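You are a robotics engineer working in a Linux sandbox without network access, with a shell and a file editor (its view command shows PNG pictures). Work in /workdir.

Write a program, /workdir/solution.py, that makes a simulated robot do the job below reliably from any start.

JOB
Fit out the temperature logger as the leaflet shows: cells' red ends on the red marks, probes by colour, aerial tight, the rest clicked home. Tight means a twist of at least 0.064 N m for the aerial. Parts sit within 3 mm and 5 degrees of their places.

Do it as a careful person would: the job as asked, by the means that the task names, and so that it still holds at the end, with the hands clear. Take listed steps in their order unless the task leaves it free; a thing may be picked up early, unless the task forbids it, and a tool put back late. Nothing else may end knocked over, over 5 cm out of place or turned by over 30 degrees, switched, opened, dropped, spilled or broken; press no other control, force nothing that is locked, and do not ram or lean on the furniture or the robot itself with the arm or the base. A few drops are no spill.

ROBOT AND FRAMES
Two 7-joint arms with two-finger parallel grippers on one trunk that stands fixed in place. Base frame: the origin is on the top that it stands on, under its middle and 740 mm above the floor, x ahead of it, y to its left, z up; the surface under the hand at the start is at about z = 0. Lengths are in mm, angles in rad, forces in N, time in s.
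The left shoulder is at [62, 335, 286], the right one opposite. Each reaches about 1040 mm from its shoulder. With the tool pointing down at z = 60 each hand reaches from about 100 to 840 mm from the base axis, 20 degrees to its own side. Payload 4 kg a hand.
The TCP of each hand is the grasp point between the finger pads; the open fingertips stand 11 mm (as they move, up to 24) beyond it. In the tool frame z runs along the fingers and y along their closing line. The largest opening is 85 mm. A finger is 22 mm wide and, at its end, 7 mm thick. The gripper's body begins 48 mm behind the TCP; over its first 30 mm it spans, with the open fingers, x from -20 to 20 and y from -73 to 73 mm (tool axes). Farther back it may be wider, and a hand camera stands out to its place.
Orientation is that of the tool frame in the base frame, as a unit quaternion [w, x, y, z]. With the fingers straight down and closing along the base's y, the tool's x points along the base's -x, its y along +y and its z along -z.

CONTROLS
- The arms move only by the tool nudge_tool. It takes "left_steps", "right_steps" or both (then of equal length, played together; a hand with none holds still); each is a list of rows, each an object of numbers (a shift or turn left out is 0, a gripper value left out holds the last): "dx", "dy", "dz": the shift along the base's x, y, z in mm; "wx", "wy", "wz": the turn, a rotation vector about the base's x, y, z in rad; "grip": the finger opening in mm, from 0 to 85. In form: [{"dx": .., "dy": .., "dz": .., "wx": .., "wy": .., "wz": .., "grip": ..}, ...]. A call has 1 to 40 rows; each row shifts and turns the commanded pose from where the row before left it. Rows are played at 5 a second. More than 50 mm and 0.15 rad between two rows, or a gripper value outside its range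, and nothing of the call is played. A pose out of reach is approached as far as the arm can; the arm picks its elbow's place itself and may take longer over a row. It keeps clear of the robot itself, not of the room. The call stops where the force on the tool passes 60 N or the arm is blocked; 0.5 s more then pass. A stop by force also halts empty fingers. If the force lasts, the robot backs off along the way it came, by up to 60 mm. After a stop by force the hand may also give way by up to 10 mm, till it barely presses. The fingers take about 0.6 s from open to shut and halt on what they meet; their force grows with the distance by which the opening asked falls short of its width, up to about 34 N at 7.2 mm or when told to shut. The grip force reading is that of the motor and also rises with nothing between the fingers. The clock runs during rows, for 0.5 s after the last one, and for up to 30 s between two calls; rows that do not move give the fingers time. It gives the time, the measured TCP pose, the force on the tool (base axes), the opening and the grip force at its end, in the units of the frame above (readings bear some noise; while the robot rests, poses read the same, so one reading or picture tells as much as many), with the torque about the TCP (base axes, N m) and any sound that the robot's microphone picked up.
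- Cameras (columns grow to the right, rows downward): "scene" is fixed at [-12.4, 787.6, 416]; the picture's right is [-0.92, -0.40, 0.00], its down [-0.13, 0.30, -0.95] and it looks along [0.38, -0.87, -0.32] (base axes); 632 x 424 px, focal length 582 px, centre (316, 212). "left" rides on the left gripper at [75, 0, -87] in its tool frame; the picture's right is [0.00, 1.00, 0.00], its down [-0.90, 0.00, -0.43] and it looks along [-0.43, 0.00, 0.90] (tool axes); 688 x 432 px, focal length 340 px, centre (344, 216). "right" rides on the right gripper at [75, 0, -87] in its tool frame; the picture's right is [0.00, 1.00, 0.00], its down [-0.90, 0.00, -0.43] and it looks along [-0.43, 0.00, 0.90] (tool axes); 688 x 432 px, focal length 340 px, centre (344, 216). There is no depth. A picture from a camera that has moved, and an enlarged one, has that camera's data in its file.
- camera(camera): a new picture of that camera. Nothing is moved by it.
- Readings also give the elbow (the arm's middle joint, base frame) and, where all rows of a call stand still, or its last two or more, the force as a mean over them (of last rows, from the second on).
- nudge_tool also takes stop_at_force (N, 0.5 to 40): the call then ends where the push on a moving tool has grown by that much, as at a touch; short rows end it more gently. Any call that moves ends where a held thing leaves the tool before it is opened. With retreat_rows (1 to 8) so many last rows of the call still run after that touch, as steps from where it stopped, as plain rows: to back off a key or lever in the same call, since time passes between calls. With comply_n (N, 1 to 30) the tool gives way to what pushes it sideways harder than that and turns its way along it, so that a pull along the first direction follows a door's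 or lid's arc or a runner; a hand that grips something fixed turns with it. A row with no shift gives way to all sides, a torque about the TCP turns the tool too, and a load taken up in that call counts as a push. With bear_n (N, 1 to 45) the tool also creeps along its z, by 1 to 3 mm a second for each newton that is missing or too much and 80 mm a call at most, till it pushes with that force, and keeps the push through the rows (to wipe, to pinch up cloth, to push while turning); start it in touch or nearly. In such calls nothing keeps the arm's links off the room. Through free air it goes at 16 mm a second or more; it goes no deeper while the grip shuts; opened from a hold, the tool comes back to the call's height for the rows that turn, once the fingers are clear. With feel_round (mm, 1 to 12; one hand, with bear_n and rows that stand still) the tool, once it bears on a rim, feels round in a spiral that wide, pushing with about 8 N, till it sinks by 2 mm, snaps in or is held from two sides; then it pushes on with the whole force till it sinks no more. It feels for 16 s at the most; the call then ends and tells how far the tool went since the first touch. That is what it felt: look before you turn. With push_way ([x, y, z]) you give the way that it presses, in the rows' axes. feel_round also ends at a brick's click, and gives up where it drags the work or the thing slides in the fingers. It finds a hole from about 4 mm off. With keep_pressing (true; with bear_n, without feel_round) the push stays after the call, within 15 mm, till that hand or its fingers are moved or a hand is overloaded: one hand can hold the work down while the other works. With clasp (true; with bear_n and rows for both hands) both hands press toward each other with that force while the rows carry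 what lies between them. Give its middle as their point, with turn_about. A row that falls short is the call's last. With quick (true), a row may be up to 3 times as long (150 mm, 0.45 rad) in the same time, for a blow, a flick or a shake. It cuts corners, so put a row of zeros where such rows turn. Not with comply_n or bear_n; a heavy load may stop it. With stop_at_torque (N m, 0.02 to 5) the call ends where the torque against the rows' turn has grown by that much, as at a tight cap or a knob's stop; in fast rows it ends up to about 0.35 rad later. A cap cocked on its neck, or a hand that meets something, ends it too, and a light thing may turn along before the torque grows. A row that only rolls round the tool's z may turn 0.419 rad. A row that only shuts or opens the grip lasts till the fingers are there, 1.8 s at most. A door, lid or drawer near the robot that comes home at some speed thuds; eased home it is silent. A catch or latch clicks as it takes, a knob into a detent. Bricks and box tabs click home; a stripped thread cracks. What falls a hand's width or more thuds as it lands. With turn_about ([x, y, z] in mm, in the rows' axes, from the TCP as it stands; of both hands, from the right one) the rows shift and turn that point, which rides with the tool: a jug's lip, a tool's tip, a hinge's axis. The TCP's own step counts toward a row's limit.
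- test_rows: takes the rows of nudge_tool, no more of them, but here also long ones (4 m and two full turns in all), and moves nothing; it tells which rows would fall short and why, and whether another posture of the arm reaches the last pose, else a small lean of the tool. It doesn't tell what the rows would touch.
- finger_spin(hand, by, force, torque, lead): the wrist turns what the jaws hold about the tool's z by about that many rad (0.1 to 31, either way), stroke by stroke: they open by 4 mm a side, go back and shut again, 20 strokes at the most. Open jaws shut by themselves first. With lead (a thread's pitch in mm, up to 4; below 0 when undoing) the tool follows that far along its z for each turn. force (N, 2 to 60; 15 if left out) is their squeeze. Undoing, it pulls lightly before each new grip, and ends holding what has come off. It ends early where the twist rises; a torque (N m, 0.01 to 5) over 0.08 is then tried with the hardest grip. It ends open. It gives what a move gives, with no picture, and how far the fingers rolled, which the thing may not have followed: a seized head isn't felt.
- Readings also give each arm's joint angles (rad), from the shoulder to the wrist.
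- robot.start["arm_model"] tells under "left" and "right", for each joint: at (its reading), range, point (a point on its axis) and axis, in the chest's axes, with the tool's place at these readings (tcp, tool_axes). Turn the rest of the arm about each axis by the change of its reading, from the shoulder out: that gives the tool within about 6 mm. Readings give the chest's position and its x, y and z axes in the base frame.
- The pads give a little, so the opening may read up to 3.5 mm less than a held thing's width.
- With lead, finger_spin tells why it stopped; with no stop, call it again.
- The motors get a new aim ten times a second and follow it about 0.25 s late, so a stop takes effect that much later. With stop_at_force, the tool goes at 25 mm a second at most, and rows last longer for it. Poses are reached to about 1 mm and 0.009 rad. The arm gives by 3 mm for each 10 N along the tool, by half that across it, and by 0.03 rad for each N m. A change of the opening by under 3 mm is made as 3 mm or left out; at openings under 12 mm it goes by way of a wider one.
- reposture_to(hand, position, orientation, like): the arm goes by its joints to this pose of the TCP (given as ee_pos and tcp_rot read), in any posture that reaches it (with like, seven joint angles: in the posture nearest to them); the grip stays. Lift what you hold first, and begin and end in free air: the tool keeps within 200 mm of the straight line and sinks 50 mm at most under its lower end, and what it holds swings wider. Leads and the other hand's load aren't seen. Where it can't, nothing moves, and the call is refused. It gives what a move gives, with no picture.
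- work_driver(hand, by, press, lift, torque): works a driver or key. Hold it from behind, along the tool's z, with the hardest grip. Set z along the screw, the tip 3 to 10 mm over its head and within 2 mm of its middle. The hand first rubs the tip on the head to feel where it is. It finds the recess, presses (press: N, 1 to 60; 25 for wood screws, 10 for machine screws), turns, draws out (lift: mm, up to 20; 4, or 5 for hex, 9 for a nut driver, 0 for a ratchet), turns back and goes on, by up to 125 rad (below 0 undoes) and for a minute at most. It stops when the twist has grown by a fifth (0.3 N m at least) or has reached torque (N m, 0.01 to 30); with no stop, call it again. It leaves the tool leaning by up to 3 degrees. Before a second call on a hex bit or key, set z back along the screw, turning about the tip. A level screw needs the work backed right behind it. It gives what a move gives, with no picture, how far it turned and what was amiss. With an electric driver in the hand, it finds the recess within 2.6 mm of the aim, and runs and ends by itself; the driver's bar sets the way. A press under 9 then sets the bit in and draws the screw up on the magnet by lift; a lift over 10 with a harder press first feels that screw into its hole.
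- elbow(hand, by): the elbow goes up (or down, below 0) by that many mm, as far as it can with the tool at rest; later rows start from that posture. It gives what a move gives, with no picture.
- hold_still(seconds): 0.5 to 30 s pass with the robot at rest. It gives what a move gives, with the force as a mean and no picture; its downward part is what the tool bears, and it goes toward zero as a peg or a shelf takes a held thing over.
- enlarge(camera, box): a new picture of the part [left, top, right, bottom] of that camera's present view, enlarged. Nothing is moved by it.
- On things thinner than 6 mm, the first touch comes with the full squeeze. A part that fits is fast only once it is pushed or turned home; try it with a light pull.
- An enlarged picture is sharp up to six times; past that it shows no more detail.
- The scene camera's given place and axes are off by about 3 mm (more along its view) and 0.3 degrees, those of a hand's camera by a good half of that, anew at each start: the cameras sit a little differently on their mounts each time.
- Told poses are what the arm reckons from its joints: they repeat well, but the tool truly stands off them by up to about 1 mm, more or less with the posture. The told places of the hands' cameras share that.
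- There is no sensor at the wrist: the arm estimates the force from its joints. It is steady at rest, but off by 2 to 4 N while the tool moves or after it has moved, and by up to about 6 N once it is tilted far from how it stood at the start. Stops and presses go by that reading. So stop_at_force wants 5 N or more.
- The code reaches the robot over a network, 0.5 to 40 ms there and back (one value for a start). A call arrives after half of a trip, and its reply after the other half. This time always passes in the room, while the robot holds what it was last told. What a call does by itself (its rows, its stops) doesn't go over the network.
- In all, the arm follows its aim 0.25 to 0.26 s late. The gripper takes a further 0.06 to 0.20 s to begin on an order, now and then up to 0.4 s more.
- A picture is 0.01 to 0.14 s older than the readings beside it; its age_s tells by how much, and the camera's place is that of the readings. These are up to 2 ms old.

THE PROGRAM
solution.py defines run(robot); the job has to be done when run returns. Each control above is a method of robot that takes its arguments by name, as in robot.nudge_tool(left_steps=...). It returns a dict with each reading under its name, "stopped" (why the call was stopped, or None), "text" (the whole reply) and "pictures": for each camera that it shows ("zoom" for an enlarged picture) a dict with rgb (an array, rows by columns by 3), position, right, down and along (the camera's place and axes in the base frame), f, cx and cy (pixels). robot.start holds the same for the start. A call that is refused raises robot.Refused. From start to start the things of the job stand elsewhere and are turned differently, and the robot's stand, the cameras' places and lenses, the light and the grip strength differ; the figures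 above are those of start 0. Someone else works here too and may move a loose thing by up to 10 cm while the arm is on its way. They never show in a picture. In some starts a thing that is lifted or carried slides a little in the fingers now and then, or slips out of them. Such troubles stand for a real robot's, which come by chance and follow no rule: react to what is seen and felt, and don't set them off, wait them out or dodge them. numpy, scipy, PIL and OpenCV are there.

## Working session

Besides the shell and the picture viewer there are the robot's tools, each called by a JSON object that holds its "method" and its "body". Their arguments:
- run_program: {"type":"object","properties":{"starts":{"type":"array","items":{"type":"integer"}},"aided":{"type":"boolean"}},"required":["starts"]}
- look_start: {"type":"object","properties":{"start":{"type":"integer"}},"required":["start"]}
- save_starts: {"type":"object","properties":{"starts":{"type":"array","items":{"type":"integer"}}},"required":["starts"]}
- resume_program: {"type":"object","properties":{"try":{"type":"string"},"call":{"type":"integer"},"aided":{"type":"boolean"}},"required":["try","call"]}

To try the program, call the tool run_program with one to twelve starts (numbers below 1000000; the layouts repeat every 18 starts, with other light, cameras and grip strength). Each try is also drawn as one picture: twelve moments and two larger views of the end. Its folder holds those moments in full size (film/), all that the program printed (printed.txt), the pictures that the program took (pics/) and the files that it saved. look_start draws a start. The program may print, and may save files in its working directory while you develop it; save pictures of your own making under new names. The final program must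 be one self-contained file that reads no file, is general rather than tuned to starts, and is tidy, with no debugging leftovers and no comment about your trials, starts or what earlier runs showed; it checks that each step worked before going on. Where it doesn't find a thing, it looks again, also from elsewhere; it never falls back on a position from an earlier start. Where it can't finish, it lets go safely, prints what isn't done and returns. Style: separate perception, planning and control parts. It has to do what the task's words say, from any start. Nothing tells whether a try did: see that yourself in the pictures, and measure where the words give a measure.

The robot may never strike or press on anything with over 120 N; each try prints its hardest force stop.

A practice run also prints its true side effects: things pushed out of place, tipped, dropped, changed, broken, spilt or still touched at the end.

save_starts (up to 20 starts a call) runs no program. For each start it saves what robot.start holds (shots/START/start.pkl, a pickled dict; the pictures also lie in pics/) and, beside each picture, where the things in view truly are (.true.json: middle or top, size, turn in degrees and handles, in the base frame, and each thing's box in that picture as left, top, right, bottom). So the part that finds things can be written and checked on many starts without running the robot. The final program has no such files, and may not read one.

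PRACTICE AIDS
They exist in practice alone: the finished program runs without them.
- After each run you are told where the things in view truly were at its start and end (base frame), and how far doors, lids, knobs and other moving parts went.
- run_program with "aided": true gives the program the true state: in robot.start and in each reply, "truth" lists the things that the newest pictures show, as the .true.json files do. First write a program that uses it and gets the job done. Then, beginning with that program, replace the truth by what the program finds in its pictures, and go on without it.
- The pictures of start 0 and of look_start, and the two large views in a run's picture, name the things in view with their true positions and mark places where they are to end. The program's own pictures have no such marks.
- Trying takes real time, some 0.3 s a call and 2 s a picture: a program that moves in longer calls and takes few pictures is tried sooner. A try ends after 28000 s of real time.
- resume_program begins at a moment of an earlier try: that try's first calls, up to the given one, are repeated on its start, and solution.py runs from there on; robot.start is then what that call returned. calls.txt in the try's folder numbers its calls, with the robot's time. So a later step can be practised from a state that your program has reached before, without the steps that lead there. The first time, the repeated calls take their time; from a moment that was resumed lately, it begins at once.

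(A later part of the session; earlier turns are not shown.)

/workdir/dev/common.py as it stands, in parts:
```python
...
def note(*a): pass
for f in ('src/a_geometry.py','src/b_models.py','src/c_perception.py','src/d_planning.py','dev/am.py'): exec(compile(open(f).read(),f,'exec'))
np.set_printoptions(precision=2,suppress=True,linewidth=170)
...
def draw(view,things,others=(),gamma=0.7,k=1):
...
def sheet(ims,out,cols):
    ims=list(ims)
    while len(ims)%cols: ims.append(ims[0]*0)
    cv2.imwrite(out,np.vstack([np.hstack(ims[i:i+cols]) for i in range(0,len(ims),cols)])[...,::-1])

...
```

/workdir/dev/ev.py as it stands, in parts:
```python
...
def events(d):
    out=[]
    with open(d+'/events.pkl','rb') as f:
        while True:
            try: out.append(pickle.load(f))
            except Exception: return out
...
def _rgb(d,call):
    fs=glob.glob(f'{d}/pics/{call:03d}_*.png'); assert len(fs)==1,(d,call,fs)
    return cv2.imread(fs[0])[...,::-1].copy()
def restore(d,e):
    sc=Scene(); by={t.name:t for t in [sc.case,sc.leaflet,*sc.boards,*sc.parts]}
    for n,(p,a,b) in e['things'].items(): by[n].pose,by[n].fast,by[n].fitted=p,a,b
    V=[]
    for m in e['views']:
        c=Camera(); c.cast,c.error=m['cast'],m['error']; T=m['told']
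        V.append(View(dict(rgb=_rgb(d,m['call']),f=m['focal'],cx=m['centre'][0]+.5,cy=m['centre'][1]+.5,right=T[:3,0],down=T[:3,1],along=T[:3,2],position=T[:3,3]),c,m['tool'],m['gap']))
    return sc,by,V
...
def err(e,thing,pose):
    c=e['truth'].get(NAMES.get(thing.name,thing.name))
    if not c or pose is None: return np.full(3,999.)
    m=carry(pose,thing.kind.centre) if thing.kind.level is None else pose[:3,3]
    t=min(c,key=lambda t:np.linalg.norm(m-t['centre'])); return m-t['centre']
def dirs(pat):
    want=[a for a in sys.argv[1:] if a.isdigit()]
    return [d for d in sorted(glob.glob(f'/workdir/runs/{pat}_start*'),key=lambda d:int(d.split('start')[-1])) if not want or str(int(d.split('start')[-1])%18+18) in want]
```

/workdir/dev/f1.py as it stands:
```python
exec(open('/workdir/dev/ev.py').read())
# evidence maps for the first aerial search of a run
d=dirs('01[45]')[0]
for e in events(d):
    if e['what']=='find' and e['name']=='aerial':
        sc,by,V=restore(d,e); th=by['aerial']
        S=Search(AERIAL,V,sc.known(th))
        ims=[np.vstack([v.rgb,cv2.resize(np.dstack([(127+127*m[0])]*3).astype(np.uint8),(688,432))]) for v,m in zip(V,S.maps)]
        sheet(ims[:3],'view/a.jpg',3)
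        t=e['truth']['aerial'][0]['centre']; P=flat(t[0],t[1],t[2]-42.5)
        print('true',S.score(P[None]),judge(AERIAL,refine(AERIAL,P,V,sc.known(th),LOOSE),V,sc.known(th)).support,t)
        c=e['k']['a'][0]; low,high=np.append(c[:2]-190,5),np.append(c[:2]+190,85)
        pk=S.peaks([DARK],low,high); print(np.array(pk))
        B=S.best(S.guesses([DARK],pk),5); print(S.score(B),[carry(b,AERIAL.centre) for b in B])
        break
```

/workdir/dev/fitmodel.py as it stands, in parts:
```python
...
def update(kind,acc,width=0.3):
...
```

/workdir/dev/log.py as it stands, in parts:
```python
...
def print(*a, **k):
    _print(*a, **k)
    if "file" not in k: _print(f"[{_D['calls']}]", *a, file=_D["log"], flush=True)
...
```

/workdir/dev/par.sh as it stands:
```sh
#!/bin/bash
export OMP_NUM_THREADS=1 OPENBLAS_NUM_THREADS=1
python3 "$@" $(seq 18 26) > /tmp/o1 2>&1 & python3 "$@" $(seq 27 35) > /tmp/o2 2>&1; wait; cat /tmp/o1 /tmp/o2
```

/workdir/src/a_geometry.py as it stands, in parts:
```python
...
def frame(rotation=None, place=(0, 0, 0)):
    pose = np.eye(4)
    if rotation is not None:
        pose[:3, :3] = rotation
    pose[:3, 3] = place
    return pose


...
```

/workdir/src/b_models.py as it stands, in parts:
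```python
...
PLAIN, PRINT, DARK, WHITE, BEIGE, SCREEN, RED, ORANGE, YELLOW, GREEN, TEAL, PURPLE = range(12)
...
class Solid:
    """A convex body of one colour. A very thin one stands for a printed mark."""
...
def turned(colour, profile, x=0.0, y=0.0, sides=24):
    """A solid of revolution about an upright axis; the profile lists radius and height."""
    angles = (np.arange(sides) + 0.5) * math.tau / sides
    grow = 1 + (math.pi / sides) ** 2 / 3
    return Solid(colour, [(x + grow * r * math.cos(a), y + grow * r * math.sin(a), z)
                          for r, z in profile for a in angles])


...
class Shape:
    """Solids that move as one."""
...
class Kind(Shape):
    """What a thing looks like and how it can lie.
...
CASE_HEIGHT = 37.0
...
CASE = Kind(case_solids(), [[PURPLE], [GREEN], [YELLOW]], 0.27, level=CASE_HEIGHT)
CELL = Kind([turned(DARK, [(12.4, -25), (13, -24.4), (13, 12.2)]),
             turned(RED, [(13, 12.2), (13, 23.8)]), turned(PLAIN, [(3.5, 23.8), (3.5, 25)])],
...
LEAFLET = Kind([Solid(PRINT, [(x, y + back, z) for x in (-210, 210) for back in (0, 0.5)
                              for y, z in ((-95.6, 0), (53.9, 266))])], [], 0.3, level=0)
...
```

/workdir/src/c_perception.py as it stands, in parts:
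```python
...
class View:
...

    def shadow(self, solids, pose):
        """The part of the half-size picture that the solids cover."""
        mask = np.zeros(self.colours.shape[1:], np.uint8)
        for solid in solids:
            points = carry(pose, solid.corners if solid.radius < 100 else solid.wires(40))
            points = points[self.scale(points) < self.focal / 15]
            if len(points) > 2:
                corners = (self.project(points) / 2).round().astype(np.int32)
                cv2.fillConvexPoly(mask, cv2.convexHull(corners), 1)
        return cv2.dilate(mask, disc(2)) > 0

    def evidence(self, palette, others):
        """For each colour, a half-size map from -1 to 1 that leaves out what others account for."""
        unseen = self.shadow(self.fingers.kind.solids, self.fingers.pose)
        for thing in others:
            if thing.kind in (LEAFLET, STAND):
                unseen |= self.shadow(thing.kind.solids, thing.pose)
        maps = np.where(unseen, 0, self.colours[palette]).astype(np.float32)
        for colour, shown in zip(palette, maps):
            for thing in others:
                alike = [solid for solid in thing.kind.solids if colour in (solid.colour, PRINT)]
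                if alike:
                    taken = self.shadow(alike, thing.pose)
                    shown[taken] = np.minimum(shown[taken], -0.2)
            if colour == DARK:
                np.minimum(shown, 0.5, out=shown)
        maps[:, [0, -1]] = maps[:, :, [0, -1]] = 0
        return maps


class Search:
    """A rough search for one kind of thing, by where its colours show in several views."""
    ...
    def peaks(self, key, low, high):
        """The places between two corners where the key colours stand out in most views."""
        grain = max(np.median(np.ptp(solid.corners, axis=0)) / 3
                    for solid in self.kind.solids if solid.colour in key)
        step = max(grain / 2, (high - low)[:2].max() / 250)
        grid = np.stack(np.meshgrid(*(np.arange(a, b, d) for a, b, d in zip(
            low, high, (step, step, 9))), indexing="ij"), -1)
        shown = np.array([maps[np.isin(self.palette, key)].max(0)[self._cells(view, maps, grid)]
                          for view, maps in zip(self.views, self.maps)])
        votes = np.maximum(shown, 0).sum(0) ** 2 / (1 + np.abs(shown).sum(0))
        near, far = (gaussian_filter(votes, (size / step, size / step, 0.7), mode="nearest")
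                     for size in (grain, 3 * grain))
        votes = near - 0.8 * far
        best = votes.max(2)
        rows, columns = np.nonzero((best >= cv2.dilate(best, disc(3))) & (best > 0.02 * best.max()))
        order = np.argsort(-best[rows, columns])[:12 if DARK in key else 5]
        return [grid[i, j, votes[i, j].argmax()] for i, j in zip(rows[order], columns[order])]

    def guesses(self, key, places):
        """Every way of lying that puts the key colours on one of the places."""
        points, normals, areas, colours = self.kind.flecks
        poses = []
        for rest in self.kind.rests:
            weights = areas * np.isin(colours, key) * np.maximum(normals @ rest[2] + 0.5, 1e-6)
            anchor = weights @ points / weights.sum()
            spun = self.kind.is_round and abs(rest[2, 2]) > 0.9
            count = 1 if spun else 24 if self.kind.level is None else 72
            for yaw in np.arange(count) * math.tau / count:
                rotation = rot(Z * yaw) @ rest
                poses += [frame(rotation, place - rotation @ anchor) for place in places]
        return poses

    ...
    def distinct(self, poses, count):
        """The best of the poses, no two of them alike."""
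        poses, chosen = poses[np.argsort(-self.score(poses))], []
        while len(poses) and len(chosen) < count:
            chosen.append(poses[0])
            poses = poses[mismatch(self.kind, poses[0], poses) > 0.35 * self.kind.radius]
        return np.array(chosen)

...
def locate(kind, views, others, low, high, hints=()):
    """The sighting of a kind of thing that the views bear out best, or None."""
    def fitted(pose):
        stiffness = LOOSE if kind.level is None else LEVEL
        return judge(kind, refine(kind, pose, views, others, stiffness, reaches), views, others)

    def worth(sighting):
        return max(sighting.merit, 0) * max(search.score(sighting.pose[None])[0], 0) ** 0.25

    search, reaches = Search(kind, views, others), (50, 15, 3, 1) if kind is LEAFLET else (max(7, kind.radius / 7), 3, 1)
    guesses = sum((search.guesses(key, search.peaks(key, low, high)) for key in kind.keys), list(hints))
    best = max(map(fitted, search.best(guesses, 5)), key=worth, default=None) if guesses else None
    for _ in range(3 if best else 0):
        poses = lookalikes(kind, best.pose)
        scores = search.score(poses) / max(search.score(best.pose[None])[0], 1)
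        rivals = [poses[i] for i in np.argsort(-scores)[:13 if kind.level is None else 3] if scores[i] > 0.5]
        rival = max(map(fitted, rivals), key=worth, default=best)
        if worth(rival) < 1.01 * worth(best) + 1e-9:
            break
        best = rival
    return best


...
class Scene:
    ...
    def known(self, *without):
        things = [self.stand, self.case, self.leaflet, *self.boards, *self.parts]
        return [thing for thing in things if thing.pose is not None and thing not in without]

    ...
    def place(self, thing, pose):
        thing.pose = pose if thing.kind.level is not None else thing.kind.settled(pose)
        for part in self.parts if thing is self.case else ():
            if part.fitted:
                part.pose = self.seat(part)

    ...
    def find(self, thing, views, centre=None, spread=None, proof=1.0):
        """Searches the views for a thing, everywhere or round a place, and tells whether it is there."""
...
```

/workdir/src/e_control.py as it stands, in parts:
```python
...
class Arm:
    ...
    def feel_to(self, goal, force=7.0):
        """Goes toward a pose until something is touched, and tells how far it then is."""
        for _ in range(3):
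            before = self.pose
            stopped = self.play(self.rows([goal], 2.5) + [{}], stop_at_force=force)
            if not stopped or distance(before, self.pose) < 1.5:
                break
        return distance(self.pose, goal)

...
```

View /workdir/view/a.jpg

```text
The path /workdir/view/a.jpg does not exist. Please provide a valid path.
```

```bash
cd /workdir && ls runs/014_start37/pics | grep png | tr '\n' ' '; grep -n "enlarge\|camera" runs/014_start37/trace.txt | cut -c1-50 | tr '\n' ';'
```

```text
000_left.png 000_right.png 000_scene.png 007_left.png 010_left.png 014_left.png 017_right.png 021_right.png 024_right.png 029_zoom.png 032_zoom.png 035_zoom.png 039_zoom.png 042_zoom.png 045_zoom.png 052_zoom.png 056_zoom.png 059_zoom.png 063_zoom.png 066_zoom.png 069_zoom.png 073_zoom.png 076_zoom.png 080_zoom.png 086_zoom.png 090_zoom.png 093_zoom.png 5:5 17.1 camera left    ;8:8 19.7 camera left    ;11:11 22.3 camera left    ;14:14 26.9 camera right    ;17:17 29.5 camera right    ;20:20 32.3 camera right    ;23:23 44.0 enlarge right    {'box': [0, 0, 596, 37;26:26 46.4 enlarge right    {'box': [104, 110, 585;29:29 48.6 enlarge right    {'box': [93, 0, 688, 3;32:32 53.0 enlarge right    {'box': [0, 0, 595, 37;35:35 55.2 enlarge right    {'box': [104, 109, 587;38:38 57.4 enlarge right    {'box': [95, 0, 688, 3;43:43 68.3 enlarge left    {'box': [91, 0, 688, 37;46:46 70.5 enlarge left    {'box': [103, 111, 585,;49:49 72.7 enlarge left    {'box': [0, 0, 597, 375;52:52 77.1 enlarge left    {'box': [94, 0, 688, 37;55:55 79.3 enlarge left    {'box': [104, 108, 585,;58:58 81.5 enlarge left    {'box': [0, 0, 596, 374;61:61 87.5 enlarge left    {'box': [0, 0, 648, 407;64:64 90.1 enlarge left    {'box': [84, 94, 609, 4;67:67 92.7 enlarge left    {'box': [39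, 0, 688, 40;72:72 104.7 enlarge right    {'box': [0, 0, 654, 4;75:75 107.3 enlarge right    {'box': [85, 96, 610,;78:78 110.1 enlarge right    {'box': [32, 0, 688, ;
```

```bash
cd /workdir && python - <<'EOF'
s=open('dev/ev.py').read()
s=s.replace("""    fs=glob.glob(f'{d}/pics/{call:03d}_*.png'); assert len(fs)==1,(d,call,fs)
    return cv2.imread(fs[0])[...,::-1].copy()""","""    return cv2.imread(picfiles(d)[call])[...,::-1].copy()
@functools.cache
def picfiles(d):
    fs=sorted((f for f in glob.glob(f'{d}/pics/*.png') if not os.path.basename(f).startswith('000')),key=lambda f:int(os.path.basename(f).split('_')[0]))
    calls=[int(l.split()[0]) for l in open(d+'/trace.txt') if l.split()[2] in ('camera','enlarge')]
    assert len(fs)>=len(calls),(len(fs),len(calls)); return dict(zip(calls,fs))""")
open('dev/ev.py','w').write(s)
EOF
python dev/f1.py 19
```

```text
true [481.32] 0.7974048083775155 [233.0, -191.0, 53.0]
[[ 232.94 -193.77   14.  ]
 [ 218.81    1.17    5.  ]
 [ 235.76   46.37    5.  ]
 [ 300.74 -168.34   23.  ]
 [ 100.15   20.94    5.  ]
 [ 300.74  -86.41   14.  ]
 [ 300.74 -128.79   23.  ]
 [ 190.56 -193.77   14.  ]
 [  77.55   46.37   14.  ]
 [ 255.54 -125.97   14.  ]
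 [ 252.71  -21.43   77.  ]
 [ 207.51 -120.31   14.  ]]
[1500.83 1352.   1348.64 1230.2  1133.82] [array([233.09,  38.17,   9.64]), array([241.08,  53.37,  13.07]), array([231.23,  27.02,  10.89]), array([225.22,  12.25,  18.48]), array([235.58,  41.75,   9.34])]
```

View /workdir/view/a.jpg

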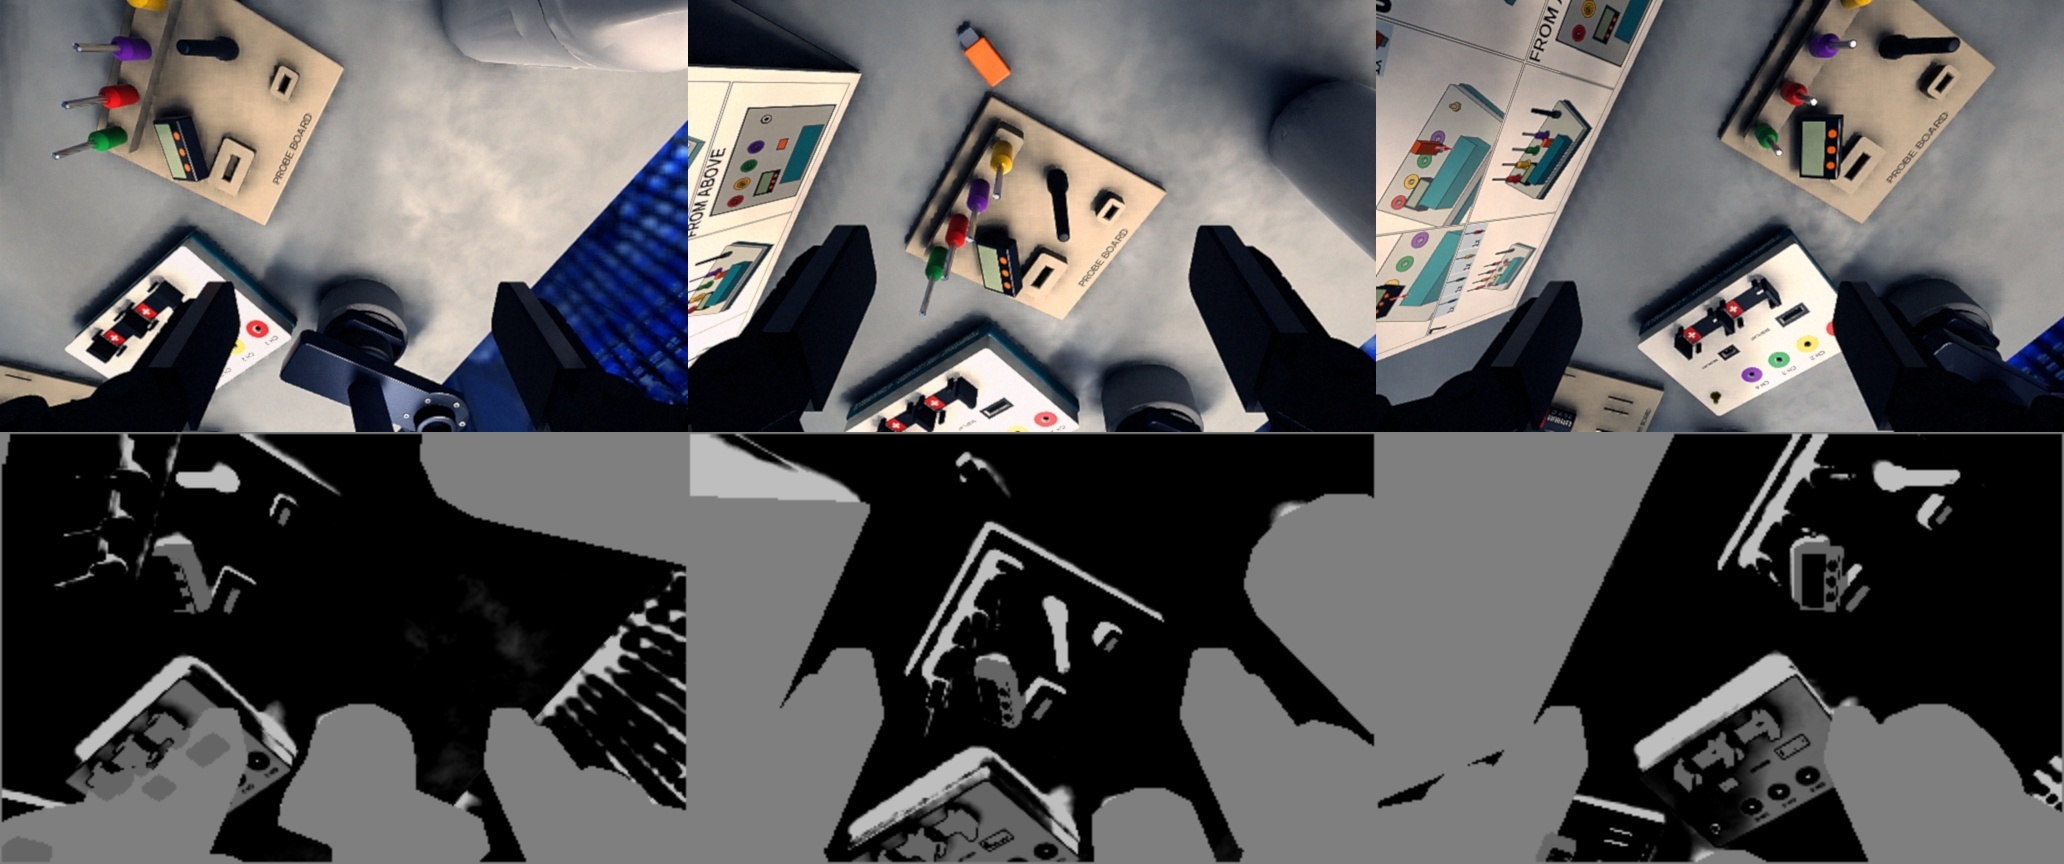

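```bash
cd /workdir && python - <<'EOF'
s=open('src/c_perception.py').read()
old=s[s.index("        for colour, shown in zip(palette, maps):\n"):s.index("        maps[:, [0, -1]] = maps[:, :, [0, -1]] = 0")]
new='''        for colour, shown in zip(palette, maps):
            for thing in others:
                alike = [solid for solid in thing.kind.solids if colour in (solid.colour, PRINT)]
                taken = self.shadow(alike, thing.pose)
                if colour == DARK and thing.kind is CASE:
                    taken |= self.shadow(CASE_SHADE.solids, thing.pose)
                shown[taken] = np.minimum(shown[taken], -0.2)
            if colour == DARK:
                np.minimum(shown, 0.5, out=shown)
'''
s=s.replace(old,new)
s=s.replace('''    def shadow(self, solids, pose):
        """The part of the half-size picture that the solids cover."""
''','''    def shadow(self, solids, pose):
        """The part of the half-size picture that the solids cover."""
''')
old=s[s.index("    search, reaches = Search(kind, views, others), (50"):s.index("    for _ in range(3 if best else 0):")]
new='''    search = Search(kind, views, others)
    reaches = (50, 15, 3, 1) if kind is LEAFLET else (max(7, kind.radius / 7), 3, 1)
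    groups = [search.guesses(key, place) for key in kind.keys for place in search.peaks(key, low, high)]
    if not groups and not len(hints):
        return None
    poses = [*search.best(sum(groups, list(hints)), 4), *(search.best(group, 1)[0] for group in groups)]
    best = max(map(fitted, search.distinct(np.array(poses), 10)), key=worth)
'''
s=s.replace(old,new).replace("for _ in range(3 if best else 0):","for _ in range(3):")
s=s.replace('''    def guesses(self, key, places):
        """Every way of lying that puts the key colours on one of the places."""''','''    def guesses(self, key, place):
        """Every way of lying that puts the key colours on the place."""''')
s=s.replace("poses += [frame(rotation, place - rotation @ anchor) for place in places]","poses.append(frame(rotation, place - rotation @ anchor))")
s=s.replace("[:12 if DARK in key else 5]","[:8 if DARK in key else 4]")
open('src/c_perception.py','w').write(s)
s=open('src/b_models.py').read()
s=s.replace('''CELL = Kind([turned(DARK''','''CASE_SHADE = Shape([Solid(DARK, [(x * (105 + spread), y * (75 + spread) - 2, z) for x, y in ends
                                 for spread, z in ((0, -3), (0, -CASE_HEIGHT), (8, -CASE_HEIGHT))])
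                    for ends in itertools.pairwise([(1, 1), (1, -1), (-1, -1), (-1, 1), (1, 1)])])
CELL = Kind([turned(DARK''')
open('src/b_models.py','w').write(s)
EOF
cat > dev/f2.py <<'EOF'
exec(open('/workdir/dev/ev.py').read())
# replays the finds of a run in order, with the scene as the replay has it
pat=os.environ.get('PAT','01[45]'); only=os.environ.get('ONLY')
for d in dirs(pat):
    out=[]
    for e in events(d):
        if e['what']!='find' or (only and not re.search(only,e['name'])): continue
        sc,by,V=restore(d,e); th=by[e['name']]
        for t in sc.parts:
            if t.pose is not None and np.abs(err(e,t,t.pose)).max()>15: t.pose=None
        res={}
        def note(tag,thing,pose,support,found,views): res.update(pose=pose,support=support)
        t0=time.time(); sc.find(th,V,*e['k']['a'],**e['k']['kw']); E=err(e,th,res['pose'])
        bad=np.abs(E[:2]).max()>6
        out.append(f"{'**' if bad else ''}{e['name'][:7]}/{len(V)} {res['support'] or 0:.2f}"+(f" {E.round()}#{e['n']}" if bad else '')+f" {time.time()-t0:.0f}s")
    print(d.split('start')[1],'; '.join(out),flush=True)
EOF
ONLY='display|aerial|cell|board' dev/par.sh dev/f2.py
```

```text
36 probe b/6 0.43 1s; battery/6 0.53 1s; first c/3 0.54 1s; **second /3 0.41 [-34.  12.   6.]#9 1s; display/3 0.34 2s; aerial/3 0.77 1s; **display/6 0.25 [419. -82.  40.]#19 5s
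37 probe b/6 0.45 1s; battery/6 0.55 1s; first c/3 0.49 2s; second /3 0.46 1s; display/3 0.45 2s; aerial/3 0.81 2s; aerial/6 0.78 2s
38 probe b/6 0.40 1s; battery/6 0.44 1s; **battery/3 0.25 [ 2.  8. -7.]#8 1s; first c/3 0.50 1s; second /3 0.47 1s; **display/3 0.35 [236.  63.  27.]#18 2s; aerial/3 0.79 1s; battery/6 0.55 1s; aerial/6 0.75 2s
39 probe b/6 0.47 1s; **battery/6 0.27 [-57.  13.  -7.]#6 1s; display/3 0.58 2s; aerial/3 0.78 2s; **battery/6 0.27 [-57.  13.  -7.]#15 1s; first c/6 0.50 2s; second /6 0.44 2s; aerial/6 0.84 2s
40 probe b/6 0.45 1s; battery/6 0.51 1s; first c/3 0.60 1s; second /3 0.52 1s; display/3 0.50 2s; aerial/3 0.76 2s; aerial/6 0.81 2s
41 probe b/6 0.40 1s; battery/6 0.30 1s; first c/3 0.57 1s; second /3 0.49 1s; display/3 0.41 2s; aerial/3 0.76 2s; aerial/6 0.86 3s
42 probe b/6 0.45 2s; battery/6 0.51 1s; first c/3 0.62 1s; second /3 0.49 0s; display/3 0.58 2s; aerial/3 0.80 2s; second /6 0.31 1s; aerial/6 0.81 3s
43 probe b/6 0.49 2s; battery/6 0.58 1s; first c/3 0.57 1s; second /3 0.57 1s; probe b/6 0.49 1s; display/6 0.49 3s; aerial/6 0.87 2s
44 probe b/6 0.42 2s; battery/6 0.45 1s; first c/3 0.58 1s; second /3 0.56 1s; display/3 0.50 2s; aerial/3 0.79 1s; aerial/6 0.77 2s
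45 probe b/6 0.47 1s; battery/6 0.51 1s; first c/3 0.59 1s; second /3 0.57 1s; **display/3 0.44 [316. 133.  15.]#17 2s; aerial/3 0.72 2s; aerial/6 0.87 2s
46 probe b/6 0.45 2s; battery/6 0.42 1s; first c/3 0.71 1s; second /3 0.50 1s; display/3 0.54 2s; aerial/3 0.79 2s; aerial/6 0.89 2s
47 probe b/6 0.44 2s; battery/6 0.60 1s; first c/3 0.58 1s; second /3 0.49 1s; display/3 0.51 2s; aerial/3 0.81 2s; aerial/6 0.82 2s
48 probe b/6 0.42 2s; battery/6 0.53 1s; first c/3 0.50 1s; second /3 0.50 1s; display/3 0.47 2s; aerial/3 0.78 2s
49 probe b/6 0.50 2s; **battery/6 0.27 [-67.   3.  -6.]#6 1s; display/3 0.47 2s; aerial/3 0.79 2s; **battery/6 0.27 [-67.   3.  -6.]#15 1s; first c/6 0.45 2s; second /6 0.54 2s; **aerial/6 0.41 [ 74. 520. -29.]#19 3s
50 probe b/6 0.43 1s; battery/6 0.50 1s; first c/3 0.58 1s; second /3 0.63 1s; display/3 0.47 2s; aerial/3 0.81 1s; aerial/6 0.87 2s
51 probe b/6 0.45 2s; battery/6 0.53 1s; first c/3 0.55 1s; second /3 0.51 2s; display/3 0.69 2s; aerial/3 0.76 2s; aerial/6 0.84 2s
52 probe b/6 0.44 2s; battery/6 0.58 1s; first c/3 0.59 2s; second /3 0.51 0s; display/3 0.41 2s; aerial/3 0.80 2s; aerial/6 0.84 3s
53 probe b/6 0.46 1s; battery/6 0.55 1s; first c/3 0.49 1s; second /3 0.40 1s; **second /2 0.38 [ 7.  2. -1.]#13 0s; display/3 0.39 2s; aerial/3 0.79 2s; display/6 0.34 3s; aerial/6 0.74 2s
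```

```bash
cd /workdir && python - <<'EOF'
import cv2,glob,numpy as np
fs=[glob.glob(p)[0] for p in ('runs/014_start38/o018*','runs/015_start45/o017*','runs/014_start36/o009*')]
cv2.imwrite('view/a.jpg',cv2.resize(np.vstack([cv2.imread(f) for f in fs]),None,fx=.8,fy=.8,interpolation=cv2.INTER_AREA))
EOF
cat > dev/f3.py <<'EOF'
exec(open('/workdir/dev/ev.py').read())
ims=[]
for d,n in (('runs/014_start39',6),('runs/015_start49',6)):
    e=[e for e in events(d) if e['n']==n][0]; sc,by,V=restore(d,e); th=by[e['name']]; sc.find(th,V,proof=0)
    ims+=[draw(v,[th],sc.known(),k=.8) for v in V[:3]]
sheet(ims,'view/b.jpg',3)
EOF
python dev/f3.py
```

```text
(no output)
```

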